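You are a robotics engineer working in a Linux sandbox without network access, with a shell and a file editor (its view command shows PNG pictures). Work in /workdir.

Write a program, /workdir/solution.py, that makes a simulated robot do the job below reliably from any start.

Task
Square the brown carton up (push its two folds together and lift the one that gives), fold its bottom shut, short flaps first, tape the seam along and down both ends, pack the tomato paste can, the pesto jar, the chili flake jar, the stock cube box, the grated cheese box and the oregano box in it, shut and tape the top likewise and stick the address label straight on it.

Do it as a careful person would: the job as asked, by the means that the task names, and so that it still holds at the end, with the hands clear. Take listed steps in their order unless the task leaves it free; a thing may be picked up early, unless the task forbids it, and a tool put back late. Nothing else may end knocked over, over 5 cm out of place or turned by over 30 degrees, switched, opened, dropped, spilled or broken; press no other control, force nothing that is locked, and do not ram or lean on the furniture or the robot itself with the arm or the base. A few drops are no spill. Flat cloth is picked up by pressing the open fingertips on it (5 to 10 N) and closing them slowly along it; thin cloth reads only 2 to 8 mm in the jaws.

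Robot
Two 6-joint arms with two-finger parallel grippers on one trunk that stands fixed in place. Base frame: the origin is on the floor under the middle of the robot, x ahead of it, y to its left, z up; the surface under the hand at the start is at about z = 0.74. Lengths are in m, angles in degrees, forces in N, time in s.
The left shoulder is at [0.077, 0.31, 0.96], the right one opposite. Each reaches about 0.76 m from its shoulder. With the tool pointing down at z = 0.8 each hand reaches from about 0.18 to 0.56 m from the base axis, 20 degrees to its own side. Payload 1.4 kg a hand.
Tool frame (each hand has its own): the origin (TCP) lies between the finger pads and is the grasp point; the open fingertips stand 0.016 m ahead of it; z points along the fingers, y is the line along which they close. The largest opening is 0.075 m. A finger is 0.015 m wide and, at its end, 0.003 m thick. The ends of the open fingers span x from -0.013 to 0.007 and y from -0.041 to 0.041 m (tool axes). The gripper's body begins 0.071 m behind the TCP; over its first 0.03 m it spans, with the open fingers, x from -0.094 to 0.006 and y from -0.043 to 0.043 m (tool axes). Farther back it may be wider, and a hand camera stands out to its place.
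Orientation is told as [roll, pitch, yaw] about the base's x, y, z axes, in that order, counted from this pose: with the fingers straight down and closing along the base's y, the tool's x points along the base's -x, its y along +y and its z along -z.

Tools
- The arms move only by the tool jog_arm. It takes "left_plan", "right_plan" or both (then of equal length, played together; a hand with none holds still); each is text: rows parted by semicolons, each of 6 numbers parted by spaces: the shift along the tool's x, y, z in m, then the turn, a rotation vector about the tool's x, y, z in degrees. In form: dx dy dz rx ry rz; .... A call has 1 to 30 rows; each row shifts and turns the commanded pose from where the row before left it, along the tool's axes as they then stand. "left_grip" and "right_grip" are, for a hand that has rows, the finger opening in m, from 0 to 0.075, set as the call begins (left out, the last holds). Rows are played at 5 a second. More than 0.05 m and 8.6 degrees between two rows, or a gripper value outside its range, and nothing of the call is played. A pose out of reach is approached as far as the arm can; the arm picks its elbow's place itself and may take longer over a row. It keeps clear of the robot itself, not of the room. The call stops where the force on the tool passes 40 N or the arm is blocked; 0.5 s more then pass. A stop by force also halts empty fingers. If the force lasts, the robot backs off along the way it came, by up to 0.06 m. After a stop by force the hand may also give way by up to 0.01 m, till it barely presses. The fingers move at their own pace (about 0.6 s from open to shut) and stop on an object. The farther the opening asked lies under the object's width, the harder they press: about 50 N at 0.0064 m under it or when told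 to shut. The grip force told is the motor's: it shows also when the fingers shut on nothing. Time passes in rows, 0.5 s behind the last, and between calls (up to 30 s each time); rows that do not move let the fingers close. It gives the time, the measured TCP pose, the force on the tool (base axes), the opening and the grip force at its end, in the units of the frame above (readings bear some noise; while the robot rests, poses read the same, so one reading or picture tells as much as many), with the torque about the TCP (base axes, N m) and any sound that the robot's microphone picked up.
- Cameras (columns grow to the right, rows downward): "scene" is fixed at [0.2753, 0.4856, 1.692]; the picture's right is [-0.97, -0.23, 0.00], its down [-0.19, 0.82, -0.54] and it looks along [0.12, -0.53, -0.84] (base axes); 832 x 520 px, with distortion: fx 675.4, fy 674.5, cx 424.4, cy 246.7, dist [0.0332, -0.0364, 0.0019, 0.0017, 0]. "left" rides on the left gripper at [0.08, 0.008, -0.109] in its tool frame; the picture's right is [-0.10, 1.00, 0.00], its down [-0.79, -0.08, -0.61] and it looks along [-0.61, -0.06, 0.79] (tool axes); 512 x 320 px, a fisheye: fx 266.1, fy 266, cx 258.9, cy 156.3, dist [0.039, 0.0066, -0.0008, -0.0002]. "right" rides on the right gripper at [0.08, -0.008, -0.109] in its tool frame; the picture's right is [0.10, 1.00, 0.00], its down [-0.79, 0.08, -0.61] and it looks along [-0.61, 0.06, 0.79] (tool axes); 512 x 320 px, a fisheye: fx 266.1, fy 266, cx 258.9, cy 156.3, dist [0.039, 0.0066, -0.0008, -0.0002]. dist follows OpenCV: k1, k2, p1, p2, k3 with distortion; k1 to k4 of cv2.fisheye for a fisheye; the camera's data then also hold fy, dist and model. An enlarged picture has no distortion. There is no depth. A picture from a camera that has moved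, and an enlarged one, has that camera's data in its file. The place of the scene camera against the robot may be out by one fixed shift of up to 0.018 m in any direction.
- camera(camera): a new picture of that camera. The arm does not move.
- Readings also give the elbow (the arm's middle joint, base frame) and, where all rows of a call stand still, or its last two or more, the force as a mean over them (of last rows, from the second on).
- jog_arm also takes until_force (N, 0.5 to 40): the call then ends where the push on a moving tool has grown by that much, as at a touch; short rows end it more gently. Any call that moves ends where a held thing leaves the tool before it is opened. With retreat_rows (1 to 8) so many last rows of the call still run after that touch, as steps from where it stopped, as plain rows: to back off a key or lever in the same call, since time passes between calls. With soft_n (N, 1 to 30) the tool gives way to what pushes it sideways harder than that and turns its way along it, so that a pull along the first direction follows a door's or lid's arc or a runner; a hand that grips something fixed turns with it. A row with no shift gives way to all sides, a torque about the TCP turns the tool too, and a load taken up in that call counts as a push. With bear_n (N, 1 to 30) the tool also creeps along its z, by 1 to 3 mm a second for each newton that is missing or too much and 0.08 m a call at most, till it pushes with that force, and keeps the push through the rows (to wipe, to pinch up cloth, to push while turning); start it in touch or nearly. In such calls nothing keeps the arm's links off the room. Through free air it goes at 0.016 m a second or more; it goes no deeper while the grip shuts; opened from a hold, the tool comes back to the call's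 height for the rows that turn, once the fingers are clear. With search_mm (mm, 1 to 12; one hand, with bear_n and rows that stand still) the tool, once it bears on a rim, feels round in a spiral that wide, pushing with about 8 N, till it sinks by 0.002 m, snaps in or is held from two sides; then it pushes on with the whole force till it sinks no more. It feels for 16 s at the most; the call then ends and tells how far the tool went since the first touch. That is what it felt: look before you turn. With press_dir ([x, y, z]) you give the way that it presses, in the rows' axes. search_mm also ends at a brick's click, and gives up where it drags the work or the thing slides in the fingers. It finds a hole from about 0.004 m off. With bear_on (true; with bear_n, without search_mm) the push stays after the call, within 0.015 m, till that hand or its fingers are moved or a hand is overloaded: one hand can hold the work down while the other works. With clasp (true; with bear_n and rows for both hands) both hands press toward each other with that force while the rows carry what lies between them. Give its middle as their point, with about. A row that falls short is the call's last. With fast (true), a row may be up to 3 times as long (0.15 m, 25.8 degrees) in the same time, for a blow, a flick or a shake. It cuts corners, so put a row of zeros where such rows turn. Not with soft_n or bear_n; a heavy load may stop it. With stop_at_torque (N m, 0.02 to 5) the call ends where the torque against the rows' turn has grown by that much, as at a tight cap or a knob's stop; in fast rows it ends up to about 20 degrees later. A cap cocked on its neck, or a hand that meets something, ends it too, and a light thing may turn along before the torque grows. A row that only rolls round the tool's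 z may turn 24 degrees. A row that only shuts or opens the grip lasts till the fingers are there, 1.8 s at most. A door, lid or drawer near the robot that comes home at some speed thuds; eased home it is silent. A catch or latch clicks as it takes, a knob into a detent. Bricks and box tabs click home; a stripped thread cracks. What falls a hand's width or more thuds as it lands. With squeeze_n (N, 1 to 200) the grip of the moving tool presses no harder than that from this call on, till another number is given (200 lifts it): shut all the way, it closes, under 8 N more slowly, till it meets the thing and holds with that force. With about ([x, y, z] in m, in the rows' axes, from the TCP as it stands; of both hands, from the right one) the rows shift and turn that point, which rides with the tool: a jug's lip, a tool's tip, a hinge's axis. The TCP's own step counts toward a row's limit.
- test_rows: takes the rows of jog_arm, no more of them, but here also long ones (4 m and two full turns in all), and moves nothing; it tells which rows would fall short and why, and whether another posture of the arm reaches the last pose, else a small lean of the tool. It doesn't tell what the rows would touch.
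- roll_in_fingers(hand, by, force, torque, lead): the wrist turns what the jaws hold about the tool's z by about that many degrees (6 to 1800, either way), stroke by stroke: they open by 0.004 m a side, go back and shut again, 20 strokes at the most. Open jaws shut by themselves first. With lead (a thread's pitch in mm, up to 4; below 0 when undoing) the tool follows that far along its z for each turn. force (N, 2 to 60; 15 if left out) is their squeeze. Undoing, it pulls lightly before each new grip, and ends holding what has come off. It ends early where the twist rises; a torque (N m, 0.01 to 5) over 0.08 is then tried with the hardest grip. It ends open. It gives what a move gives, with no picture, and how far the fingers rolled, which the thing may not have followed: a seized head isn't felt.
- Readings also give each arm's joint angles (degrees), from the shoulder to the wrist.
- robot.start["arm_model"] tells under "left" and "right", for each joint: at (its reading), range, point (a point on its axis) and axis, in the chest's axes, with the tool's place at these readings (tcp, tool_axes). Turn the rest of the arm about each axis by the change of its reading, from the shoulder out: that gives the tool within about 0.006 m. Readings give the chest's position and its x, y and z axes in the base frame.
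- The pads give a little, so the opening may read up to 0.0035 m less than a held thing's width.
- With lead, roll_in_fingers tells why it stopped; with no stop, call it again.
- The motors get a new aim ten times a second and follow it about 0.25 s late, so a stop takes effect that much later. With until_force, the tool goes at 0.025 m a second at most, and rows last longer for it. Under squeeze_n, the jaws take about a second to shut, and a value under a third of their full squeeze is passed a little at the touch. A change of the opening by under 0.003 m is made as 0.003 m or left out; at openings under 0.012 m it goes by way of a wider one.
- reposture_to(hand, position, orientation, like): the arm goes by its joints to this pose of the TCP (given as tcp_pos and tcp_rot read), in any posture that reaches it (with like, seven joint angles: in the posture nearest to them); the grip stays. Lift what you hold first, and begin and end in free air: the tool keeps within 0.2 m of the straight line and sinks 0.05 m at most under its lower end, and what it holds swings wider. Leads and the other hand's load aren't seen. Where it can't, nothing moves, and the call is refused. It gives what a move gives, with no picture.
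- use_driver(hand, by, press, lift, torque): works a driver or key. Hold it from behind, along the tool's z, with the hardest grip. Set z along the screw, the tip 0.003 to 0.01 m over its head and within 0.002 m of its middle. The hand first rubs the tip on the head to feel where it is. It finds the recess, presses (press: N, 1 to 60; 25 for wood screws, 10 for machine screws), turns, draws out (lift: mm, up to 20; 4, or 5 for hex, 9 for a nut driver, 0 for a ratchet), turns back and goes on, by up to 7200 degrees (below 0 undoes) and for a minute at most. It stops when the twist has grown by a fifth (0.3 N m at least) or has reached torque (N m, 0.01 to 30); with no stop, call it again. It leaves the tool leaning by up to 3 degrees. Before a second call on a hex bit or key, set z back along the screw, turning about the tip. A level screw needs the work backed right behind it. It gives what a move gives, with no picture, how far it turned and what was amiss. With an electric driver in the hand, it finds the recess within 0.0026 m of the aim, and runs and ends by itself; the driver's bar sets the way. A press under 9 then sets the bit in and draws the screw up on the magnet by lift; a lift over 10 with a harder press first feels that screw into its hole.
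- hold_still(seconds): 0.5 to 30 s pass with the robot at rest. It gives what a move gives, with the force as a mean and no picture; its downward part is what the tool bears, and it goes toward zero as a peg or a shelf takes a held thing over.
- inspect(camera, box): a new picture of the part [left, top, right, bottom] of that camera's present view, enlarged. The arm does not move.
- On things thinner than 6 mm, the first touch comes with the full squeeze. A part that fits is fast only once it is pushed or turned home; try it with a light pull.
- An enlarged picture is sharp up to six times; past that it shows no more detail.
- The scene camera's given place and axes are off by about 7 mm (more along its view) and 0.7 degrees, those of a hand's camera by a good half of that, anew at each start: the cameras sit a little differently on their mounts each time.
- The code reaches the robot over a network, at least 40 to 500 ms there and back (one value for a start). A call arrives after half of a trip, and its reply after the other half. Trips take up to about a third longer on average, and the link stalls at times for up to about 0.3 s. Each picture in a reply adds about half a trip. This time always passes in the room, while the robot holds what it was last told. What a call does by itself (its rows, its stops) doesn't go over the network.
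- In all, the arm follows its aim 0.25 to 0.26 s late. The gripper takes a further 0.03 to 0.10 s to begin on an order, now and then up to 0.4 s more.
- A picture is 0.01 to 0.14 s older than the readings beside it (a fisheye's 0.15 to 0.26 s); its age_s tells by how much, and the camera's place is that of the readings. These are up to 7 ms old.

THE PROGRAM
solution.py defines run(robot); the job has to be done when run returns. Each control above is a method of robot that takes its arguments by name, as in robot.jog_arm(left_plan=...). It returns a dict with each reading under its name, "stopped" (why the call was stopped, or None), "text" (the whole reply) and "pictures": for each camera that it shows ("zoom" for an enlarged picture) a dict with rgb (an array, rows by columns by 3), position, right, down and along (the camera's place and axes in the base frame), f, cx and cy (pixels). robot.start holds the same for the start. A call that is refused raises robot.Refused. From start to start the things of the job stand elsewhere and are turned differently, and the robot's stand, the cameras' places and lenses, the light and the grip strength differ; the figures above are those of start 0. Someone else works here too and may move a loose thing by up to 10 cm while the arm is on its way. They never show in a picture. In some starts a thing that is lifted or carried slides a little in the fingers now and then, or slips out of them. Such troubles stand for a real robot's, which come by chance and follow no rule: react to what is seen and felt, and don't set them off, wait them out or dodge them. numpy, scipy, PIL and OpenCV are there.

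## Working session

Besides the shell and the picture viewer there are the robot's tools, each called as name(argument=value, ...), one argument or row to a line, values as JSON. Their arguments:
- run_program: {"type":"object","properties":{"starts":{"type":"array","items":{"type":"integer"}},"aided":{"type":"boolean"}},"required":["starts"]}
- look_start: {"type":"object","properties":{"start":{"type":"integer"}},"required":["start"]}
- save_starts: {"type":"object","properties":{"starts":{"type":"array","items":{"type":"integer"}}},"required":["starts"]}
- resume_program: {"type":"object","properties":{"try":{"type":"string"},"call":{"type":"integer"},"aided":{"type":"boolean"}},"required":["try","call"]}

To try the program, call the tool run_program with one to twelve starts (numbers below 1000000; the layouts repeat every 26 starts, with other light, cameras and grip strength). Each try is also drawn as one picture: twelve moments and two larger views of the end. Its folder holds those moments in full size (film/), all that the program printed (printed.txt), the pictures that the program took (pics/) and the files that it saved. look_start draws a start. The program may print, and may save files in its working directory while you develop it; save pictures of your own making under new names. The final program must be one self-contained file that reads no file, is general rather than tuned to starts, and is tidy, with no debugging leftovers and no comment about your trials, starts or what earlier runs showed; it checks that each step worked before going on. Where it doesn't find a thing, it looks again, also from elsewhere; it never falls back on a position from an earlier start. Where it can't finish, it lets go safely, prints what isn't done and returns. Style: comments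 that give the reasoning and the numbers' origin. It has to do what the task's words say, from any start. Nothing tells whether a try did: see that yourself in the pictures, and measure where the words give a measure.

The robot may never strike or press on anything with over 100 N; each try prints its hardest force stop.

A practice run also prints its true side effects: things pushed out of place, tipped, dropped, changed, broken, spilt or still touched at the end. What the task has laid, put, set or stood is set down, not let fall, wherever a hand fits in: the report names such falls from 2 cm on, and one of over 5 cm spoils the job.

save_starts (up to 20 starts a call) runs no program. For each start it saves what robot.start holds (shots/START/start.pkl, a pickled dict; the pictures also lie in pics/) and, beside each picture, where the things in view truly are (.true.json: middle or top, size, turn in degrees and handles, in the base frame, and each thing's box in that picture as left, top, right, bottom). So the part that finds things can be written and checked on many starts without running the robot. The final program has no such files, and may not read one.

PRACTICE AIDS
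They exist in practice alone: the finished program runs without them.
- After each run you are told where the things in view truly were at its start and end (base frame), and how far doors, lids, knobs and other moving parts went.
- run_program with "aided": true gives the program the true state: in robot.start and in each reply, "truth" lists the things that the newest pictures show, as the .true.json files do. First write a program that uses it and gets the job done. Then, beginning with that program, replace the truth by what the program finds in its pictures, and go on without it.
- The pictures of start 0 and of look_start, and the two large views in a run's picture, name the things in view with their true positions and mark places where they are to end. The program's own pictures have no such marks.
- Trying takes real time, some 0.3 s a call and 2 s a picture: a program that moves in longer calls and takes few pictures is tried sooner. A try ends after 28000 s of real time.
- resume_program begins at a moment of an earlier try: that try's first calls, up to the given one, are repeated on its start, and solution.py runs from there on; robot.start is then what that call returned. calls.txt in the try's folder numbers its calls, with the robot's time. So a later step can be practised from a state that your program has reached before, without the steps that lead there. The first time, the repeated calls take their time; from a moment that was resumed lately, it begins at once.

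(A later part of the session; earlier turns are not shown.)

run_program(
  starts=[69,70,71,72,73,74,75,76,77,93],
  aided=true,
)

```text
start 69: the program ran to its end; ended at 890 s after 453 calls; force stops 0; side effects: none; picture: runs/102_start69/film.png
truly, at the start (base frame, m): brown carton middle [0.493, 0.009, 0.742], turned -82.0 degrees; tomato paste can middle [0.459, 0.318, 0.78], turned -99.0 degrees; brown carton inside top [0.449, 0.003, 0.828], turned -82.0 degrees; pesto jar middle [0.557, 0.311, 0.782], turned -94.0 degrees; chili flake jar middle [0.654, 0.304, 0.784], turned -89.0 degrees; stock cube box middle [0.452, 0.219, 0.764], turned -95.0 degrees; grated cheese box middle [0.549, 0.211, 0.778], turned -90.0 degrees; oregano box middle [0.647, 0.204, 0.774], turned -96.0 degrees; address label middle [0.63, -0.381, 0.815], turned -81.0 degrees; brown carton back bottom flap middle [0.423, -0.172, 0.752], turned to 0.0 degrees (shut 90.0, open 0.0); brown carton front bottom flap middle [0.4, -0.004, 0.742], turned to 0.0 degrees (shut 90.0, open 0.0); brown carton left bottom flap middle [0.399, 0.031, 0.749], turned to 0.0 degrees (shut 90.0, open 0.0); brown carton back wall middle [0.516, -0.159, 0.752], turned to 178.0 degrees (shut 90.0, open 0.0); brown carton left wall middle [0.488, 0.044, 0.749], turned to 2.0 degrees (shut 90.0, open 0.0); goods board middle [0.553, 0.261, 0.744], turned -94.0 degrees; brown carton back top flap middle [0.609, -0.147, 0.752], turned to 0.0 degrees (shut 90.0, open 0.0)
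truly, at the end (base frame, m): brown carton middle [0.51, 0.018, 0.792], turned -90.0 degrees; tomato paste can middle [0.46, 0.084, 0.778], turned 28.0 degrees; pesto jar middle [0.396, 0.056, 0.78], turned 94.0 degrees; chili flake jar middle [0.654, 0.304, 0.784], turned -89.0 degrees; stock cube box middle [0.454, -0.054, 0.762], turned -78.0 degrees; grated cheese box middle [0.395, -0.057, 0.776], turned -95.0 degrees; oregano box middle [0.647, 0.204, 0.774], turned -96.0 degrees; address label middle [0.63, -0.381, 0.815], turned -81.0 degrees; goods board middle [0.553, 0.261, 0.744], turned -94.0 degrees; brown carton left top flap middle [0.422, 0.137, 0.882], turned to 1.4 degrees (shut 90.0, open 0.0); brown carton left wall middle [0.422, 0.138, 0.793], turned to 88.7 degrees (shut 90.0, open 0.0); brown carton front top flap middle [0.51, 0.018, 0.886], turned to -0.4 degrees (shut 90.0, open 0.0); brown carton back bottom flap middle [0.379, 0.014, 0.742], turned to 89.9 degrees (shut 90.0, open 0.0); brown carton back top flap middle [0.337, 0.013, 0.886], turned to 0.9 degrees (shut 90.0, open 0.0); red tape gun middle [0.456, -0.49, 0.778], turned 90.0 degrees; brown carton back wall middle [0.336, 0.013, 0.793], turned to 91.3 degrees (shut 90.0, open 0.0)
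truly, parts that move: brown carton back bottom flap turns from 90 (shut) to 0 (open) degrees: 0 at the start, 0 to 90.3 on the way, 89.9 at the end; brown carton front bottom flap turns from 90 (shut) to 0 (open) degrees: 0 at the start, 0 to 90.3 on the way, 90 at the end; brown carton left bottom flap turns from 90 (shut) to 0 (open) degrees: 0 at the start, -1.6 to 147.7 on the way, 89.7 at the end; brown carton back wall turns from 90 (shut) to 0 (open) degrees: 178 at the start, 45 to 178 on the way, 91.3 at the end; brown carton left wall turns from 90 (shut) to 0 (open) degrees: 2 at the start, 2 to 135.1 on the way, 88.7 at the end; brown carton back top flap turns from 90 (shut) to 0 (open) degrees: 0 at the start, 0 to 1 on the way, 0.9 at the end; brown carton right bottom flap turns from 90 (shut) to 0 (open) degrees: -0 at the start, -0 to 146.1 on the way, 89.8 at the end; brown carton left top flap turns from 90 (shut) to 0 (open) degrees: 0 at the start, 0 to 1.8 on the way, 1.4 at the end

start 70: the program ran to its end; ended at 1314 s after 632 calls; force stops 0; side effects: none; picture: runs/102_start70/film.png
truly, at the start (base frame, m): brown carton middle [0.463, 0.039, 0.742], turned -79.0 degrees; tomato paste can middle [0.367, 0.36, 0.78], turned -95.0 degrees; brown carton inside top [0.419, 0.031, 0.828], turned -79.0 degrees; pesto jar middle [0.465, 0.36, 0.782], turned -90.0 degrees; chili flake jar middle [0.563, 0.36, 0.784], turned -85.0 degrees; stock cube box middle [0.367, 0.26, 0.764], turned -91.0 degrees; grated cheese box middle [0.465, 0.26, 0.778], turned -86.0 degrees; oregano box middle [0.563, 0.26, 0.774], turned -92.0 degrees; address label middle [0.596, -0.344, 0.815], turned -62.0 degrees; brown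 carton front bottom flap middle [0.371, 0.022, 0.742], turned to 0.0 degrees (shut 90.0, open 0.0); brown carton left bottom flap middle [0.368, 0.057, 0.749], turned to 0.0 degrees (shut 90.0, open 0.0); brown carton back bottom flap middle [0.402, -0.145, 0.752], turned to 0.0 degrees (shut 90.0, open 0.0); brown carton left wall middle [0.457, 0.073, 0.749], turned to 2.0 degrees (shut 90.0, open 0.0); goods board middle [0.465, 0.31, 0.744], turned -90.0 degrees; brown carton back wall middle [0.495, -0.128, 0.752], turned to 178.0 degrees (shut 90.0, open 0.0); brown carton left top flap middle [0.545, 0.09, 0.749], turned to 0.0 degrees (shut 90.0, open 0.0)
truly, at the end (base frame, m): brown carton middle [0.618, -0.027, 0.792], turned -72.0 degrees; address label middle [0.495, -0.063, 0.845], turned 18.0 degrees; red tape gun middle [0.385, -0.454, 0.778], turned 90.0 degrees; packing board middle [0.383, -0.467, 0.744], turned -89.0 degrees; goods board middle [0.465, 0.31, 0.744], turned -90.0 degrees; label feeder middle [0.62, -0.336, 0.777], turned -61.0 degrees; brown carton right top flap middle [0.559, -0.128, 0.839], turned to 89.8 degrees (shut 90.0, open 0.0)
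truly, parts that move: brown carton front bottom flap turns from 90 (shut) to 0 (open) degrees: 0 at the start, 0 to 90.3 on the way, 90 at the end; brown carton left bottom flap turns from 90 (shut) to 0 (open) degrees: 0 at the start, -1.3 to 145.4 on the way, 89.7 at the end; brown carton back bottom flap turns from 90 (shut) to 0 (open) degrees: 0 at the start, 0 to 90.3 on the way, 90 at the end; brown carton left wall turns from 90 (shut) to 0 (open) degrees: 2 at the start, 2 to 135 on the way, 89.9 at the end; brown carton back wall turns from 90 (shut) to 0 (open) degrees: 178 at the start, 45 to 178 on the way, 90.1 at the end; brown carton left top flap turns from 90 (shut) to 0 (open) degrees: 0 at the start, -0.7 to 106.6 on the way, 89.8 at the end; brown carton right bottom flap turns from 90 (shut) to 0 (open) degrees: -0 at the start, -0 to 145.8 on the way, 89.7 at the end; brown carton front top flap turns from 90 (shut) to 0 (open) degrees: 0 at the start, 0 to 90.3 on the way, 90.1 at the end

start 71: the program ran to its end; ended at 1676 s after 839 calls; force stops 0; side effects: none; picture: runs/102_start71/film.png
truly, at the start (base frame, m): brown carton middle [0.496, 0.062, 0.742], turned -89.0 degrees; tomato paste can middle [0.459, 0.366, 0.78], turned -96.0 degrees; brown carton inside top [0.451, 0.061, 0.828], turned -89.0 degrees; pesto jar middle [0.557, 0.363, 0.782], turned -91.0 degrees; chili flake jar middle [0.655, 0.361, 0.784], turned -86.0 degrees; stock cube box middle [0.456, 0.266, 0.764], turned -92.0 degrees; grated cheese box middle [0.554, 0.264, 0.778], turned -87.0 degrees; oregano box middle [0.652, 0.261, 0.774], turned -93.0 degrees; address label middle [0.634, -0.327, 0.815], turned -74.0 degrees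; brown carton back bottom flap middle [0.405, -0.11, 0.752], turned to 0.0 degrees (shut 90.0, open 0.0); brown carton front bottom flap middle [0.402, 0.06, 0.742], turned to 0.0 degrees (shut 90.0, open 0.0); brown carton left bottom flap middle [0.405, 0.095, 0.749], turned to 0.0 degrees (shut 90.0, open 0.0); brown carton back wall middle [0.499, -0.108, 0.752], turned to 178.0 degrees (shut 90.0, open 0.0); brown carton left wall middle [0.495, 0.097, 0.749], turned to 2.0 degrees (shut 90.0, open 0.0); brown carton back top flap middle [0.593, -0.106, 0.752], turned to 0.0 degrees (shut 90.0, open 0.0); brown carton front top flap middle [0.589, 0.064, 0.742], turned to 0.0 degrees (shut 90.0, open 0.0)
truly, at the end (base frame, m): brown carton middle [0.576, -0.069, 0.792], turned -78.0 degrees; address label middle [0.451, -0.096, 0.845], turned 12.0 degrees; red tape gun middle [0.462, -0.423, 0.778], turned 93.0 degrees; packing board middle [0.463, -0.43, 0.744], turned -87.0 degrees; brown carton right top flap middle [0.507, -0.167, 0.839], turned to 89.8 degrees (shut 90.0, open 0.0); brown carton right wall middle [0.517, -0.209, 0.792], turned to 87.8 degrees (shut 90.0, open 0.0); brown carton back top flap middle [0.45, -0.102, 0.843], turned to 90.1 degrees (shut 90.0, open 0.0); goods board middle [0.556, 0.313, 0.744], turned -91.0 degrees; brown carton back wall middle [0.408, -0.111, 0.792], turned to 92.2 degrees (shut 90.0, open 0.0)
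truly, parts that move: brown carton back bottom flap turns from 90 (shut) to 0 (open) degrees: 0 at the start, 0 to 90.3 on the way, 90 at the end; brown carton front bottom flap turns from 90 (shut) to 0 (open) degrees: 0 at the start, 0 to 90.3 on the way, 90 at the end; brown carton left bottom flap turns from 90 (shut) to 0 (open) degrees: 0 at the start, -1.7 to 147.4 on the way, 89.7 at the end; brown carton back wall turns from 90 (shut) to 0 (open) degrees: 178 at the start, 45 to 178 on the way, 92.2 at the end; brown carton left wall turns from 90 (shut) to 0 (open) degrees: 2 at the start, 2 to 135 on the way, 87.8 at the end; brown carton back top flap turns from 90 (shut) to 0 (open) degrees: 0 at the start, 0 to 90.3 on the way, 90.1 at the end; brown carton front top flap turns from 90 (shut) to 0 (open) degrees: 0 at the start, 0 to 90.3 on the way, 90.1 at the end; brown carton right bottom flap turns from 90 (shut) to 0 (open) degrees: -0 at the start, -0 to 145.6 on the way, 89.7 at the end

start 72: the program ran to its end; ended at 1322 s after 709 calls; force stops 1, the hardest at 40 N; side effects: none; picture: runs/102_start72/film.png
truly, at the start (base frame, m): brown carton middle [0.438, -0.092, 0.742], turned -64.0 degrees; tomato paste can middle [0.361, 0.218, 0.78], turned -93.0 degrees; brown carton inside top [0.398, -0.112, 0.828], turned -64.0 degrees; pesto jar middle [0.459, 0.221, 0.782], turned -88.0 degrees; chili flake jar middle [0.557, 0.224, 0.784], turned -83.0 degrees; stock cube box middle [0.364, 0.118, 0.764], turned -89.0 degrees; grated cheese box middle [0.462, 0.121, 0.778], turned -84.0 degrees; oregano box middle [0.56, 0.124, 0.774], turned -90.0 degrees; address label middle [0.604, -0.494, 0.815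], turned -112.0 degrees; brown carton left bottom flap middle [0.342, -0.1, 0.749], turned to 0.0 degrees (shut 90.0, open 0.0); brown carton front bottom flap middle [0.354, -0.133, 0.742], turned to 0.0 degrees (shut 90.0, open 0.0); brown carton left wall middle [0.423, -0.061, 0.749], turned to 2.0 degrees (shut 90.0, open 0.0); brown carton back bottom flap middle [0.428, -0.286, 0.752], turned to 0.0 degrees (shut 90.0, open 0.0); brown carton back wall middle [0.512, -0.245, 0.752], turned to 178.0 degrees (shut 90.0, open 0.0); brown carton left top flap middle [0.504, -0.022, 0.749], turned to 0.0 degrees (shut 90.0, open 0.0); brown carton front top flap middle [0.523, -0.051, 0.742], turned to 0.0 degrees (shut 90.0, open 0.0)
truly, at the end (base frame, m): brown carton middle [0.583, -0.11, 0.792], turned -85.0 degrees; address label middle [0.452, -0.128, 0.845], turned 5.0 degrees; red tape gun middle [0.353, -0.622, 0.778], turned 93.0 degrees; brown carton right top flap middle [0.502, -0.199, 0.839], turned to 89.8 degrees (shut 90.0, open 0.0); brown carton right wall middle [0.507, -0.242, 0.792], turned to 87.8 degrees (shut 90.0, open 0.0); packing board middle [0.351, -0.629, 0.744], turned -87.0 degrees; brown carton back top flap middle [0.453, -0.127, 0.843], turned to 90.1 degrees (shut 90.0, open 0.0); brown carton back wall middle [0.41, -0.131, 0.792], turned to 92.2 degrees (shut 90.0, open 0.0); goods board middle [0.461, 0.171, 0.744], turned -88.0 degrees; blue t-shirt middle [0.647, 0.405, 0.784], its own corners (two of the hem, then the upper outer ends) [[0.759, 0.408, 0.743], [0.645, 0.405, 0.741], [0.747, 0.476, 0.741], [0.723, 0.345, 0.741]], the middle of its top edge [0.524, 0.436, 0.743], 12% lying open; brown carton front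 top flap middle [0.54, -0.113, 0.843], turned to 90.1 degrees (shut 90.0, open 0.0); label feeder middle [0.628, -0.504, 0.777], turned -112.0 degrees
truly, parts that move: brown carton left bottom flap turns from 90 (shut) to 0 (open) degrees: 0 at the start, -0.4 to 150.2 on the way, 89.7 at the end; brown carton front bottom flap turns from 90 (shut) to 0 (open) degrees: 0 at the start, 0 to 90.3 on the way, 90 at the end; brown carton left wall turns from 90 (shut) to 0 (open) degrees: 2 at the start, 2 to 135 on the way, 87.8 at the end; brown carton back bottom flap turns from 90 (shut) to 0 (open) degrees: 0 at the start, 0 to 90.3 on the way, 90 at the end; brown carton back wall turns from 90 (shut) to 0 (open) degrees: 178 at the start, 45 to 178 on the way, 92.2 at the end; brown carton left top flap turns from 90 (shut) to 0 (open) degrees: 0 at the start, -1.2 to 106.6 on the way, 89.8 at the end; brown carton front top flap turns from 90 (shut) to 0 (open) degrees: 0 at the start, -0.2 to 90.3 on the way, 90.1 at the end; brown carton right bottom flap turns from 90 (shut) to 0 (open) degrees: -0 at the start, -0.8 to 144.6 on the way, 89.7 at the end

start 73: the program ran to its end; ended at 1307 s after 620 calls; force stops 0; side effects: none; picture: runs/102_start73/film.png
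truly, at the start (base frame, m): brown carton middle [0.427, 0.02, 0.742], turned -86.0 degrees; tomato paste can middle [0.347, 0.319, 0.78], turned -94.0 degrees; brown carton inside top [0.382, 0.016, 0.828], turned -86.0 degrees; pesto jar middle [0.445, 0.32, 0.782], turned -89.0 degrees; chili flake jar middle [0.543, 0.322, 0.784], turned -84.0 degrees; stock cube box middle [0.348, 0.219, 0.764], turned -90.0 degrees; grated cheese box middle [0.446, 0.22, 0.778], turned -85.0 degrees; oregano box middle [0.544, 0.222, 0.774], turned -91.0 degrees; address label middle [0.542, -0.37, 0.815], turned -93.0 degrees; brown carton front bottom flap middle [0.333, 0.013, 0.742], turned to 0.0 degrees (shut 90.0, open 0.0); brown carton left bottom flap middle [0.334, 0.048, 0.749], turned to 0.0 degrees (shut 90.0, open 0.0); goods board middle [0.445, 0.27, 0.744], turned -89.0 degrees; brown carton back bottom flap middle [0.346, -0.157, 0.752], turned to 0.0 degrees (shut 90.0, open 0.0); brown carton left wall middle [0.424, 0.055, 0.749], turned to 2.0 degrees (shut 90.0, open 0.0); brown carton back wall middle [0.439, -0.15, 0.752], turned to 178.0 degrees (shut 90.0, open 0.0); brown carton left top flap middle [0.514, 0.061, 0.749], turned to 0.0 degrees (shut 90.0, open 0.0)
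truly, at the end (base frame, m): brown carton middle [0.62, -0.053, 0.792], turned -71.0 degrees; address label middle [0.501, -0.092, 0.845], turned 19.0 degrees; red tape gun middle [0.382, -0.497, 0.778], turned 91.0 degrees; packing board middle [0.378, -0.502, 0.744], turned -88.0 degrees; goods board middle [0.445, 0.27, 0.744], turned -89.0 degrees; label feeder middle [0.568, -0.374, 0.777], turned -93.0 degrees; brown carton right top flap middle [0.563, -0.154, 0.839], turned to 89.9 degrees (shut 90.0, open 0.0); brown carton back top flap middle [0.496, -0.093, 0.843], turned to 90.1 degrees (shut 90.0, open 0.0); brown carton back wall middle [0.455, -0.107, 0.792], turned to 89.5 degrees (shut 90.0, open 0.0); brown carton right wall middle [0.577, -0.196, 0.792], turned to 90.5 degrees (shut 90.0, open 0.0); blue t-shirt middle [0.647, 0.505, 0.784], its own corners (two of the hem, then the upper outer ends) [[0.759, 0.508, 0.743], [0.645, 0.505, 0.741], [0.747, 0.576, 0.741], [0.723, 0.445, 0.741]], the middle of its top edge [0.524, 0.536, 0.743], 12% lying open
truly, parts that move: brown carton front bottom flap turns from 90 (shut) to 0 (open) degrees: 0 at the start, -0.3 to 90.3 on the way, 90 at the end; brown carton left bottom flap turns from 90 (shut) to 0 (open) degrees: 0 at the start, -1.9 to 147.5 on the way, 89.7 at the end; brown carton back bottom flap turns from 90 (shut) to 0 (open) degrees: 0 at the start, -0.3 to 90.3 on the way, 90 at the end; brown carton left wall turns from 90 (shut) to 0 (open) degrees: 2 at the start, 2 to 135 on the way, 90.5 at the end; brown carton back wall turns from 90 (shut) to 0 (open) degrees: 178 at the start, 45 to 178 on the way, 89.5 at the end; brown carton left top flap turns from 90 (shut) to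 0 (open) degrees: 0 at the start, 0 to 106.6 on the way, 89.9 at the end; brown carton right bottom flap turns from 90 (shut) to 0 (open) degrees: -0 at the start, -0.9 to 146.2 on the way, 89.7 at the end; brown carton right wall turns from 90 (shut) to 0 (open) degrees: 2 at the start, 2 to 135 on the way, 90.5 at the end

start 74: the program ran to its end; ended at 1517 s after 818 calls; force stops 1, the hardest at 60 N; side effects: none; picture: runs/102_start74/film.png
truly, at the start (base frame, m): brown carton middle [0.527, 0.022, 0.742], turned -102.0 degrees; tomato paste can middle [0.45, 0.368, 0.78], turned -95.0 degrees; brown carton inside top [0.483, 0.031, 0.828], turned -102.0 degrees; pesto jar middle [0.548, 0.369, 0.782], turned -90.0 degrees; chili flake jar middle [0.646, 0.37, 0.784], turned -85.0 degrees; stock cube box middle [0.451, 0.268, 0.764], turned -91.0 degrees; grated cheese box middle [0.549, 0.269, 0.778], turned -86.0 degrees; oregano box middle [0.647, 0.27, 0.774], turned -92.0 degrees; address label middle [0.624, -0.358, 0.815], turned -74.0 degrees; brown carton back bottom flap middle [0.399, -0.124, 0.752], turned to 0.0 degrees (shut 90.0, open 0.0); brown carton right bottom flap middle [0.395, -0.159, 0.745], turned to -0.0 degrees (shut 90.0, open 0.0); brown carton front bottom flap middle [0.435, 0.042, 0.742], turned to 0.0 degrees (shut 90.0, open 0.0); brown carton left bottom flap middle [0.447, 0.075, 0.749], turned to 0.0 degrees (shut 90.0, open 0.0); brown carton back wall middle [0.491, -0.144, 0.752], turned to 178.0 degrees (shut 90.0, open 0.0); brown carton left wall middle [0.535, 0.056, 0.749], turned to 2.0 degrees (shut 90.0, open 0.0); brown carton back top flap middle [0.582, -0.164, 0.752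], turned to 0.0 degrees (shut 90.0, open 0.0)
truly, at the end (base frame, m): brown carton middle [0.59, -0.111, 0.792], turned -93.0 degrees; tomato paste can middle [0.536, -0.03, 0.778], turned 37.0 degrees; pesto jar middle [0.469, -0.059, 0.78], turned -70.0 degrees; stock cube box middle [0.53, -0.181, 0.762], turned -81.0 degrees; grated cheese box middle [0.47, -0.179, 0.776], turned -99.0 degrees; oregano box middle [0.526, -0.103, 0.768], turned 92.0 degrees; address label middle [0.624, -0.358, 0.815], turned -74.0 degrees; brown carton left top flap middle [0.509, -0.031, 0.84], turned to 88.7 degrees (shut 90.0, open 0.0); brown carton right top flap middle [0.497, -0.188, 0.84], turned to 88.7 degrees (shut 90.0, open 0.0); brown carton left wall middle [0.51, 0.012, 0.792], turned to 87.7 degrees (shut 90.0, open 0.0); brown carton right wall middle [0.496, -0.231, 0.792], turned to 87.7 degrees (shut 90.0, open 0.0); brown carton back top flap middle [0.445, -0.109, 0.875], turned to 42.1 degrees (shut 90.0, open 0.0); brown carton front top flap middle [0.56, -0.109, 0.875], turned to 42.6 degrees (shut 90.0, open 0.0); red tape gun middle [0.444, -0.505, 0.778], turned 81.0 degrees; brown carton left bottom flap middle [0.509, -0.031, 0.745], turned to 89.7 degrees (shut 90.0, open 0.0); packing board middle [0.468, -0.464, 0.744], turned -94.0 degrees
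truly, parts that move: brown carton back bottom flap turns from 90 (shut) to 0 (open) degrees: 0 at the start, 0 to 90.3 on the way, 90 at the end; brown carton right bottom flap turns from 90 (shut) to 0 (open) degrees: -0 at the start, -0 to 147.4 on the way, 89.7 at the end; brown carton front bottom flap turns from 90 (shut) to 0 (open) degrees: 0 at the start, 0 to 90.3 on the way, 90 at the end; brown carton left bottom flap turns from 90 (shut) to 0 (open) degrees: 0 at the start, -1.2 to 147.4 on the way, 89.7 at the end; brown carton back wall turns from 90 (shut) to 0 (open) degrees: 178 at the start, 45 to 178 on the way, 92.3 at the end; brown carton left wall turns from 90 (shut) to 0 (open) degrees: 2 at the start, 2 to 135 on the way, 87.7 at the end; brown carton back top flap turns from 90 (shut) to 0 (open) degrees: 0 at the start, 0 to 90.3 on the way, 42.1 at the end; brown carton right wall turns from 90 (shut) to 0 (open) degrees: 2 at the start, 2 to 135 on the way, 87.7 at the end

start 75: the program ran to its end; ended at 326 s after 131 calls; force stops 1, the hardest at 43 N; side effects: none; picture: runs/102_start75/film.png
truly, at the start (base frame, m): tomato paste can middle [0.462, 0.297, 0.78], turned 91.0 degrees; brown carton inside top [0.369, 0.09, 0.828], turned -108.0 degrees; pesto jar middle [0.364, 0.286, 0.782], turned 96.0 degrees; chili flake jar middle [0.267, 0.276, 0.784], turned 101.0 degrees; stock cube box middle [0.451, 0.396, 0.764], turned 95.0 degrees; grated cheese box middle [0.354, 0.386, 0.778], turned 100.0 degrees; oregano box middle [0.256, 0.375, 0.774], turned 94.0 degrees; address label middle [0.5, -0.342, 0.815], turned -70.0 degrees; brown carton back bottom flap middle [0.27, -0.056,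 0.752], turned to 0.0 degrees (shut 90.0, open 0.0); goods board middle [0.359, 0.336, 0.744], turned 96.0 degrees; brown carton back wall middle [0.359, -0.085, 0.752], turned to 178.0 degrees (shut 90.0, open 0.0); brown carton front bottom flap middle [0.322, 0.105, 0.742], turned to 0.0 degrees (shut 90.0, open 0.0); brown carton left bottom flap middle [0.337, 0.137, 0.749], turned to 0.0 degrees (shut 90.0, open 0.0); brown carton left wall middle [0.422, 0.11, 0.749], turned to 2.0 degrees (shut 90.0, open 0.0); brown carton back top flap middle [0.448, -0.114, 0.752], turned to 0.0 degrees (shut 90.0, open 0.0); brown carton front top flap middle [0.501, 0.047, 0.742], turned to 0.0 degrees (shut 90.0, open 0.0)
truly, at the end (base frame, m): brown carton middle [0.413, -0.01, 0.742], turned -113.0 degrees; tomato paste can middle [0.462, 0.297, 0.78], turned 91.0 degrees; pesto jar middle [0.364, 0.286, 0.782], turned 96.0 degrees; chili flake jar middle [0.267, 0.276, 0.784], turned 101.0 degrees; stock cube box middle [0.451, 0.396, 0.764], turned 95.0 degrees; grated cheese box middle [0.354, 0.386, 0.778], turned 100.0 degrees; oregano box middle [0.256, 0.375, 0.774], turned 94.0 degrees; address label middle [0.5, -0.342, 0.815], turned -70.0 degrees; brown carton left bottom flap middle [0.379, 0.138, 0.829], turned to 0.0 degrees (shut 90.0, open 0.0); brown carton back bottom flap middle [0.328, 0.028, 0.915], turned to 0.0 degrees (shut 90.0, open 0.0); brown carton right wall middle [0.366, -0.121, 0.829], turned to 90.2 degrees (shut 90.0, open 0.0); brown carton left wall middle [0.462, 0.103, 0.829], turned to 90.2 degrees (shut 90.0, open 0.0); brown carton back wall middle [0.414, -0.009, 0.915], turned to 89.8 degrees (shut 90.0, open 0.0);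 brown carton right bottom flap middle [0.283, -0.086, 0.829], turned to 0.0 degrees (shut 90.0, open 0.0); brown carton right top flap middle [0.448, -0.157, 0.829], turned to 0.1 degrees (shut 90.0, open 0.0); brown carton back top flap middle [0.5, -0.046, 0.915], turned to 0.0 degrees (shut 90.0, open 0.0)
truly, parts that move: brown carton back bottom flap turns from 90 (shut) to 0 (open) degrees: 0 at the start, 0 to 0 on the way, 0 at the end; brown carton back wall turns from 90 (shut) to 0 (open) degrees: 178 at the start, 45 to 178 on the way, 89.8 at the end; brown carton front bottom flap turns from 90 (shut) to 0 (open) degrees: 0 at the start, 0 to 0.1 on the way, 0.1 at the end; brown carton left bottom flap turns from 90 (shut) to 0 (open) degrees: 0 at the start, 0 to 0 on the way, 0 at the end; brown carton left wall turns from 90 (shut) to 0 (open) degrees: 2 at the start, 2 to 135 on the way, 90.2 at the end; brown carton back top flap turns from 90 (shut) to 0 (open) degrees: 0 at the start, 0 to 0 on the way, 0 at the end; brown carton front top flap turns from 90 (shut) to 0 (open) degrees: 0 at the start, 0 to 0.2 on the way, 0.2 at the end; brown carton right bottom flap turns from 90 (shut) to 0 (open) degrees: -0 at the start, -0 to -0 on the way, 0 at the end

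start 76: the program ran to its end; ended at 1388 s after 642 calls; force stops 0; side effects: none; picture: runs/102_start76/film.png
truly, at the start (base frame, m): brown carton middle [0.39, 0.01, 0.742], turned -90.0 degrees; tomato paste can middle [0.317, 0.31, 0.78], turned -95.0 degrees; brown carton inside top [0.345, 0.01, 0.828], turned -90.0 degrees; pesto jar middle [0.415, 0.31, 0.782], turned -90.0 degrees; chili flake jar middle [0.513, 0.31, 0.784], turned -85.0 degrees; stock cube box middle [0.317, 0.21, 0.764], turned -91.0 degrees; grated cheese box middle [0.415, 0.21, 0.778], turned -86.0 degrees; oregano box middle [0.513, 0.21, 0.774], turned -92.0 degrees; address label middle [0.504, -0.395, 0.815], turned -90.0 degrees; brown carton front bottom flap middle [0.296, 0.01, 0.742], turned to 0.0 degrees (shut 90.0, open 0.0); brown carton back bottom flap middle [0.296, -0.16, 0.752], turned to 0.0 degrees (shut 90.0, open 0.0); brown carton left bottom flap middle [0.3, 0.045, 0.749], turned to 0.0 degrees (shut 90.0, open 0.0); goods board middle [0.415, 0.26, 0.744], turned -90.0 degrees; brown carton back wall middle [0.39, -0.16, 0.752], turned to 178.0 degrees (shut 90.0, open 0.0); brown carton left wall middle [0.39, 0.045, 0.749], turned to 2.0 degrees (shut 90.0, open 0.0); brown carton front top flap middle [0.484, 0.01, 0.742], turned to 0.0 degrees (shut 90.0, open 0.0)
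truly, at the end (base frame, m): brown carton middle [0.605, -0.066, 0.792], turned -75.0 degrees; address label middle [0.482, -0.096, 0.845], turned 15.0 degrees; red tape gun middle [0.326, -0.476, 0.778], turned 90.0 degrees; packing board middle [0.32, -0.485, 0.744], turned -90.0 degrees; goods board middle [0.415, 0.26, 0.744], turned -90.0 degrees; label feeder middle [0.53, -0.395, 0.777], turned -90.0 degrees; blue t-shirt middle [0.597, 0.505, 0.784], its own corners (two of the hem, then the upper outer ends) [[0.709, 0.508, 0.743], [0.595, 0.505, 0.741], [0.697, 0.576, 0.741], [0.673, 0.445, 0.741]], the middle of its top edge [0.474, 0.536, 0.743], 12% lying open; brown carton right top flap middle [0.543, -0.162, 0.839], turned to 89.7 degrees (shut 90.0, open 0.0); brown carton right wall middle [0.553, -0.204, 0.792], turned to 91.4 degrees (shut 90.0, open 0.0); brown carton back top flap middle [0.478, -0.096, 0.843], turned to 90.0 degrees (shut 90.0, open 0.0); brown carton back wall middle [0.437, -0.107, 0.792], turned to 88.6 degrees (shut 90.0, open 0.0); red napkin middle [0.569, -0.608, 0.758], its own corners [[0.564, -0.693, 0.741], [0.483, -0.575, 0.741], [0.512, -0.563, 0.741], [0.669, -0.575, 0.741]], 29% lying open
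truly, parts that move: brown carton front bottom flap turns from 90 (shut) to 0 (open) degrees: 0 at the start, 0 to 90.3 on the way, 90 at the end; brown carton back bottom flap turns from 90 (shut) to 0 (open) degrees: 0 at the start, 0 to 90.3 on the way, 90 at the end; brown carton left bottom flap turns from 90 (shut) to 0 (open) degrees: 0 at the start, -0.9 to 148.8 on the way, 89.7 at the end; brown carton back wall turns from 90 (shut) to 0 (open) degrees: 178 at the start, 45 to 178 on the way, 88.6 at the end; brown carton left wall turns from 90 (shut) to 0 (open) degrees: 2 at the start, 2 to 135 on the way, 91.4 at the end; brown carton front top flap turns from 90 (shut) to 0 (open) degrees: 0 at the start, 0 to 90.3 on the way, 90 at the end; brown carton right bottom flap turns from 90 (shut) to 0 (open) degrees: -0 at the start, -0 to 146.3 on the way, 89.7 at the end; brown carton right wall turns from 90 (shut) to 0 (open) degrees: 2 at the start, 2 to 135 on the way, 91.4 at the end

start 77: the program ran to its end; ended at 664 s after 322 calls; force stops 0; side effects: none; picture: runs/102_start77/film.png
truly, at the start (base frame, m): brown carton middle [0.39, 0.01, 0.742], turned -90.0 degrees; tomato paste can middle [0.317, 0.31, 0.78], turned -95.0 degrees; brown carton inside top [0.345, 0.01, 0.828], turned -90.0 degrees; pesto jar middle [0.415, 0.31, 0.782], turned -90.0 degrees; chili flake jar middle [0.513, 0.31, 0.784], turned -85.0 degrees; stock cube box middle [0.317, 0.21, 0.764], turned -91.0 degrees; grated cheese box middle [0.415, 0.21, 0.778], turned -86.0 degrees; oregano box middle [0.513, 0.21, 0.774], turned -92.0 degrees; address label middle [0.504, -0.395, 0.815], turned -90.0 degrees; brown carton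 front bottom flap middle [0.296, 0.01, 0.742], turned to 0.0 degrees (shut 90.0, open 0.0); brown carton back bottom flap middle [0.296, -0.16, 0.752], turned to 0.0 degrees (shut 90.0, open 0.0); brown carton left bottom flap middle [0.3, 0.045, 0.749], turned to 0.0 degrees (shut 90.0, open 0.0); goods board middle [0.415, 0.26, 0.744], turned -90.0 degrees; brown carton back wall middle [0.39, -0.16, 0.752], turned to 178.0 degrees (shut 90.0, open 0.0); brown carton left wall middle [0.39, 0.045, 0.749], turned to 2.0 degrees (shut 90.0, open 0.0); brown carton front top flap middle [0.484, 0.01, 0.742], turned to 0.0 degrees (shut 90.0, open 0.0)
truly, at the end (base frame, m): brown carton middle [0.51, -0.123, 0.915], turned -70.0 degrees; tomato paste can middle [0.317, 0.31, 0.78], turned -95.0 degrees; pesto jar middle [0.415, 0.31, 0.782], turned -90.0 degrees; chili flake jar middle [0.513, 0.31, 0.784], turned -85.0 degrees; stock cube box middle [0.317, 0.21, 0.764], turned -91.0 degrees; grated cheese box middle [0.415, 0.21, 0.778], turned -86.0 degrees; oregano box middle [0.513, 0.21, 0.774], turned -92.0 degrees; address label middle [0.504, -0.395, 0.815], turned -90.0 degrees; brown carton front top flap middle [0.423, -0.156, 0.914], turned to 1.3 degrees (shut 90.0, open 0.0); brown carton right top flap middle [0.47, -0.271, 0.829], turned to 0.0 degrees (shut 90.0, open 0.0); brown carton left top flap middle [0.385, -0.043, 0.828], turned to 0.0 degrees (shut 90.0, open 0.0); brown carton left wall middle [0.469, -0.011, 0.828], turned to 88.0 degrees (shut 90.0, open 0.0); brown carton back top flap middle [0.425, -0.161, 0.742], turned to 1.0 degrees (shut 90.0, open 0.0); brown carton right wall middle [0.554, -0.24, 0.828], turned to 88.0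 degrees (shut 90.0, open 0.0); brown carton left bottom flap middle [0.528, -0.036, 0.83], turned to 89.9 degrees (shut 90.0, open 0.0); goods board middle [0.415, 0.26, 0.744], turned -90.0 degrees
truly, parts that move: brown carton front bottom flap turns from 90 (shut) to 0 (open) degrees: 0 at the start, 0 to 90.3 on the way, 90.2 at the end; brown carton back bottom flap turns from 90 (shut) to 0 (open) degrees: 0 at the start, 0 to 90.3 on the way, 90.1 at the end; brown carton left bottom flap turns from 90 (shut) to 0 (open) degrees: 0 at the start, -1 to 149.3 on the way, 89.9 at the end; brown carton back wall turns from 90 (shut) to 0 (open) degrees: 178 at the start, 45 to 178 on the way, 92 at the end; brown carton left wall turns from 90 (shut) to 0 (open) degrees: 2 at the start, 2 to 135 on the way, 88 at the end; brown carton front top flap turns from 90 (shut) to 0 (open) degrees: 0 at the start, 0 to 1.3 on the way, 1.3 at the end; brown carton right bottom flap turns from 90 (shut) to 0 (open) degrees: -0 at the start, -0 to 145.1 on the way, 89.9 at the end; brown carton right wall turns from 90 (shut) to 0 (open) degrees: 2 at the start, 2 to 135 on the way, 88 at the end

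start 93: the program ran to its end; ended at 1272 s after 626 calls; force stops 0; side effects: none; picture: runs/102_start93/film.png
truly, at the start (base frame, m): tomato paste can middle [0.389, 0.353, 0.78], turned -92.0 degrees; brown carton inside top [0.452, 0.038, 0.828], turned -81.0 degrees; pesto jar middle [0.487, 0.359, 0.782], turned -87.0 degrees; chili flake jar middle [0.585, 0.365, 0.784], turned -82.0 degrees; stock cube box middle [0.395, 0.253, 0.764], turned -88.0 degrees; grated cheese box middle [0.493, 0.259, 0.778], turned -83.0 degrees; oregano box middle [0.591, 0.265, 0.774], turned -89.0 degrees; address label middle [0.617, -0.352, 0.815], turned -86.0 degrees; brown carton front bottom flap middle [0.404, 0.031, 0.742], turned to 0.0 degrees (shut 90.0, open 0.0); brown carton left bottom flap middle [0.402, 0.066, 0.749], turned to 0.0 degrees (shut 90.0, open 0.0); brown carton back bottom flap middle [0.431, -0.137, 0.752], turned to 0.0 degrees (shut 90.0, open 0.0); brown carton left wall middle [0.491, 0.08, 0.749], turned to 2.0 degrees (shut 90.0, open 0.0); brown carton back wall middle [0.523, -0.122, 0.752], turned to 178.0 degrees (shut 90.0, open 0.0); goods board middle [0.49, 0.309, 0.744], turned -87.0 degrees; brown carton left top flap middle [0.58, 0.095, 0.749], turned to 0.0 degrees (shut 90.0, open 0.0); brown carton front top flap middle [0.589, 0.06, 0.742], turned to 0.0 degrees (shut 90.0, open 0.0)
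truly, at the end (base frame, m): brown carton middle [0.602, -0.035, 0.792], turned -71.0 degrees; address label middle [0.481, -0.079, 0.845], turned 18.0 degrees; red tape gun middle [0.443, -0.463, 0.778], turned 103.0 degrees; packing board middle [0.441, -0.458, 0.744], turned -76.0 degrees; goods board middle [0.49, 0.309, 0.744], turned -87.0 degrees; brown carton right top flap middle [0.546, -0.142, 0.839], turned to 89.8 degrees (shut 90.0, open 0.0); brown carton back top flap middle [0.481, -0.084, 0.843], turned to 90.1 degrees (shut 90.0, open 0.0); brown carton back wall middle [0.441, -0.099, 0.792], turned to 92.2 degrees (shut 90.0, open 0.0); brown carton right wall middle [0.562, -0.182, 0.792], turned to 87.8 degrees (shut 90.0, open 0.0); label feeder middle [0.643, -0.35, 0.777], turned -86.0 degrees
truly, parts that move: brown carton front bottom flap turns from 90 (shut) to 0 (open) degrees: 0 at the start, -1.1 to 90.3 on the way, 90 at the end; brown carton left bottom flap turns from 90 (shut) to 0 (open) degrees: 0 at the start, -1.3 to 148.3 on the way, 89.7 at the end; brown carton back bottom flap turns from 90 (shut) to 0 (open) degrees: 0 at the start, -0.8 to 90.3 on the way, 90 at the end; brown carton left wall turns from 90 (shut) to 0 (open) degrees: 2 at the start, 2 to 135.1 on the way, 87.8 at the end; brown carton back wall turns from 90 (shut) to 0 (open) degrees: 178 at the start, 45 to 178 on the way, 92.2 at the end; brown carton left top flap turns from 90 (shut) to 0 (open) degrees: 0 at the start, -1 to 106.6 on the way, 89.8 at the end; brown carton front top flap turns from 90 (shut) to 0 (open) degrees: 0 at the start, 0 to 90.3 on the way, 90.1 at the end; brown carton right bottom flap turns from 90 (shut) to 0 (open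) degrees: -0 at the start, -1.9 to 147.2 on the way, 89.7 at the end
```

```bash
cd /workdir && cat an.py && ./an.py 102 900
```

```text
#!/usr/bin/env python3
# anomalies of the newest run (or the one named), one block a start
import sys,glob,re,os
runs=sorted(glob.glob('/workdir/runs/*'),key=lambda f:int(os.path.basename(f).split('_')[0]))
tag=sys.argv[1] if len(sys.argv)>1 and sys.argv[1]!='-' else os.path.basename(runs[-1]).split('_')[0]
limit=int(sys.argv[2]) if len(sys.argv)>2 else 7
for d in sorted((r for r in runs if os.path.basename(r).startswith(tag)),key=lambda f:int(f.split('start')[1])):
    if not os.path.exists(d+'/out.txt'): print(d,'no log'); continue
    st=0; out=[]; end=''; n='0'; looks=0; skew=''; t=''
    for l in open(d+'/out.txt',errors='replace'):
        l=l.strip(); m=re.search(r'== (\d+) .*call (\d+) t (\d+)',l)
        k=re.search(r'(?:^|[\]>])(\d+) \w',l); n=k.group(1) if k else n
        for s in re.findall(r'<(\d+ (?!snap)[^>]*)>',l): out.append('s%d <%s>'%(st,s))
        l=re.sub(r'\[[^\]]*\]|<[^>]*>','',l)
        if m: st=int(m.group(1))+1; n=m.group(2); t=m.group(3)
        if 'label seen' in l: skew='skew '+l.split()[-1]
        if 'TRUE' in l: out.append('s%d '%st+l.replace('90,90,90,90','T'))
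        elif re.search('Backing off|FAILED|GAVE|  ! ',l): out.append('s%d @%s '%(st,n)+l.replace('Backing off: ','').replace('the ','')[:230 if 'FAILED' in l else 80])
        if l.endswith('END'): end='END'
    s=int(d.split('start')[1]); print('#%d L%d %s t%s %s'%(s,s%26,end or 'stopped s%d'%st,t,skew))
    seen=[]
    for o in out:
        key=re.sub(r'[-\d.]+','',o[3:])+o[:3]
        if seen and seen[-1][0]==key: seen[-1][2]+=1
        else: seen.append([key,o,1])
    for _,o,c in seen[:limit]: print('  ',o[:240],'x%d'%c if c>1 else '')
    if len(seen)>limit: print('   ...',len(seen)-limit,'more; last:',seen[-1][1][:160])
#69 L17 stopped s13 t742 
   s13 @367 oregano box is no longer where it was x5
   s13 @451 GAVE UP pack oregano box 
#70 L18 END t1308 skew 0
#71 L19 END t1672 skew 0
   s5 165 LOOK86 158,-20 k1 488,-87,36 sh88 52,87,54,87/-0,0,0,-1 | TRUE k1 484,-89,36 sh88 53,89,53,89/-0,0,0,-1 t0 
   s7 @340 carton has slipped from fingertips x5
#72 L20 END t1318 skew 0
   s14 @420 fingers did not close on chili flake jar 
   s16 493 LOOK84 94,102 k3 431,-105,15 sh88 T/-3,61,1,66 | TRUE k3 426,-106,15 sh88 T/-3,63,0,67 t0 
   s16 @493 no free way for left hand to  
   s16 @506 stopped in row 1 (right hand): force on tool passed its limit at 40 N (readings  
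   s16 @523 no free way for left hand to  
#73 L21 END t1302 skew 0
   s5 164 LOOK87 127,4 k1 444,-130,31 sh90 53,87,54,89/-0,0,1,-2 | TRUE k1 440,-130,31 sh91 53,89,53,89/-0,0,1,-2 t0 
   s17 500 LOOK90 124,123 k3 542,-78,19 sh90 T/52,88,45,91 | TRUE k3 537,-80,19 sh90 T/52,88,47,88 t0 
#74 L22 stopped s17 t1069 
   s5 153 LOOK89 175,4 k1 492,-119,37 sh88 52,87,53,90/-1,-1,1,-1 | TRUE k1 488,-120,37 sh88 53,90,53,90/-1,-1,1,-1 t0 
   s14 @424 stopped in row 5 (left hand): held thing left tool; commanded pose is now measur 
   s17 @574 stopped in row 2 (right hand): force on tool passed its limit at 60 N (readings  
   s17 @598 right hand is held up at  x2
   s17 @696 fingertips met no carton 
   s17 @720 carton has slipped from fingertips 
   s17 @746 arms find no way to do it 
   s17 @766 carton has slipped from fingertips x3
   s17 @818 arms find no way to do it 
   s17 @818 GAVE UP tape top 
#75 L23 stopped s2 t195 
   s1 @52 stopped in row 4 (right hand): force on tool passed its limit at 43 N (readings  
   s2 @92 arms find no way to do it x5
   s2 @131 GAVE UP stand it bottom up 
#76 L24 END t1382 skew 0
   s16 507 LOOK88 155,-58 k3 435,-60,22 sh91 T/53,89,51,89 | TRUE k3 431,-61,22 sh91 T/53,89,52,89 t0 
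#77 L25 stopped s8 t533 
   s8 @266 no free way for left hand to  x5
   s8 @322 GAVE UP stand it on its bottom 
#93 L15 END t1268 skew 0
```

```bash
cd /workdir && sed -n '/== 12/,$p' runs/102_start69/out.txt | cut -c1-260 | head -14; echo ----; sed -n '/== 7/,$p' runs/102_start77/out.txt | cut -c1-260 | head -14; echo ---; cut -c1-260 runs/102_start75/out.txt | head -30; echo ---; sed -n '/== 16/,$p' runs/102_start74/out.txt | cut -c1-300 | head -24
```

```text
[glance pesto 43 d3,-5]== 12 pack the pesto jar: call 366 t 742 cpu 87
366 pack_next (0.425,0.0171,0.459) 2
367 slot 1.41
367 restage oregano box 0.0232 0.325
[glance orega 15 d-6,6]Backing off: the oregano box is no longer where it was
381 LOOK77 90 k3 425,18,0 sh89 90,90,90,90/-2,4,1,-0 
[chili 55 e1,4][oregano 48 e1,4]387 pack_next (0.425,0.018,0.474) 2
388 slot 1.48
388 restage oregano box 0.02 0.302
[glance orega 16 d0,0]Backing off: the oregano box is no longer where it was
402 LOOK84 115 k3 424,17,1 sh88 90,90,90,90/-2,2,1,1 
[chili 60 e1,4][oregano 49 e0,4]408 pack_next (0.424,0.0173,0.769) 2
409 slot 1.41
409 restage oregano box 0.0182 0.353
----
== 7 lay it on its back: call 266 t 533 cpu 65
266 tip_over (0.51,-0.126,19.8) 0.595
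266 tumble (0.51,-0.126,19.8) (0.271,0.018,0) 0.595
Backing off: no free way for the left hand to [ 0.31 -0.07  0.86]
276 LOOK95 112,-52,-64 k2 511,-125,20 sh88 90,90,90,90/-1,1,0,0 
276 tip_over (0.511,-0.125,19.9) 0.592
276 tumble (0.511,-0.125,19.9) (0.271,0.018,0) 0.592
Backing off: no free way for the left hand to [ 0.32 -0.07  0.86]
286 LOOK91 96,96,-76 k2 510,-125,20 sh87 90,90,90,90/-0,1,1,-0 
286 tip_over (0.51,-0.125,20) 0.591
286 tumble (0.51,-0.125,20) (0.271,0.018,0) 0.591
Backing off: no free way for the left hand to [ 0.31 -0.07  0.86]
298 LOOK95 101,102,-68 k2 509,-125,20 sh87 90,90,90,90/-1,1,1,-0 
298 tip_over (0.509,-0.125,19.9) 0.591
---
[edge 67][instruction 77][tape 58][label 48 e-1,2][gun 39 e-1,2][chili 39 e0,1][grated 32 e1,1][pesto 51 e1,2][stock 54 e1,2][tomato 35 e2,2][oregano 44 e2,1][goods 31 e0,0]== 0 find the things: call 52 t 104 cpu 20
52 opening (0.384,-0.00145,-17.9) 0.35
52 slide (0.491,0,0) 0.683
   STOP 55 stopped in row 4 (right hand): the force on the tool passed its limit 
     l 4 rows; aims 24,40,105,15,77,9 23,40,105,14,77,9 23,40,104,13,78,10 read 23,39,0,104,18,73,10 tcp 420,86,772 F 2,0,4 from 24,39,107,16,76,7
     r 4 rows; aims 28,23,138,-6,94,86 27,24,137,-6,94,85 26,25,135,-6,94,83 read 26,23,0,136,-2,87,84 tcp 354,-96,776 F -1,-4,10 from 30,22,142,-6,95,90
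Backing off: stopped in row 4 (right hand): the force on the tool passed its limit at 43 N (the readings are from after the stop); the commanded pose is now the measured one
69 LOOK98 104,103 k0 385,-3,-18 sh2 -0,-1,-0,0/1,1,0,1 
69 opening (0.385,-0.00275,-17.9) 0.35
72 close look (-0.00294,0.00154,-0.0459) {(14,0) (12,10)}
74 floor (0.741,0.741)
76 felt {-0.00345 -0.00131} 0.405
77 gave -0.00113
80 felt {-0.00362 -0.00143} 0.405
81 gave 0.00981
92 LOOK95 116,-92 k0 414,-8,-23 sh90 0,-2,-2,2/-1,0,0,2 
== 1 open the carton: call 92 t 195 cpu 25
92 tip_over (0.414,-0.00801,-23.1) -0.265
Backing off: the arms find no way to do it
104 LOOK90 119 k0 412,-9,-23 sh91 -1,-2,-3,2/0,1,0,4 
104 tip_over (0.412,-0.00899,-23.3) -0.265
Backing off: the arms find no way to do it
113 LOOK89 118 k0 413,-8,-23 sh90 -1,0,-2,2/-0,0,1,3 
113 tip_over (0.413,-0.00847,-23.3) -0.265
Backing off: the arms find no way to do it
122 LOOK88 113 k0 412,-9,-23 sh90 -2,-2,-2,2/1,0,0,4 
122 tip_over (0.412,-0.0091,-23.3) -0.265
Backing off: the arms find no way to do it
131 LOOK89 116 k0 412,-9,-23 sh90 -2,-1,-2,2/1,0,0,4 
131 tip_over (0.412,-0.00888,-23.3) -0.265
---
== 16 fold the long top flaps: call 559 t 1069 cpu 120
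[tape 71]563 tape (0.452,-0.0615,13.3) -1.31
563 slide (0.501,-0.12,6) 0.631
567 felt {-0.00191 -0.00255}
574 LOOK85 118,114 k3 500,-109,6 sh88 90,90,90,90/54,88,53,89 
574 tape (0.5,-0.109,6.49) 1
   STOP 581 stopped in row 2 (right hand): the force on the tool passed its limit 
     r 2 rows; aims -29,57,65,58,91,66 -29,59,65,56,91,66 -29,61,65,53,91,66 read -30,53,0,64,62,89,65 tcp 476,-492,816 F 2,-3,15 from -29,57,65,58,91,66
Backing off: stopped in row 2 (right hand): the force on the tool passed its limit at 60 N (the readings are from after the stop); the commanded pose is now the measured one
594 LOOK84 112,32 k3 501,-112,7 sh86 90,90,90,90/54,87,53,88 
[tape 59]598 tape (0.501,-0.112,6.99) 1
Backing off: the right hand is held up at [ 0.51 -0.19  0.86]
<631 snap>643 LOOK83 55,112 k3 497,-71,11 sh86 90,90,90,90/53,87,53,88 
[tape 71]648 tape (0.497,-0.0711,10.9) 0.828
Backing off: the right hand is held up at [ 0.52 -0.18  0.86]
<680 snap>691 LOOK72 4,86 k3 474,-66,0 sh87 90,90,90,90/46,87,44,86 
[tape 71]696 tape (0.474,-0.0656,0.484) -4
696 slide (0.501,-0.12,6) 1
Backing off: the fingertips met no carton
714 LOOK78 114,113 k3 477,-62,-1 sh86 90,90,90,90/50,87,42,87 
714 tape (0.477,-0.0623,-0.662) -4.72
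714 slide (0.501,-0.12,6) 1
720 felt {-0.0405 0.0162}
Backing off: the carton has slipped from the fingertips
```

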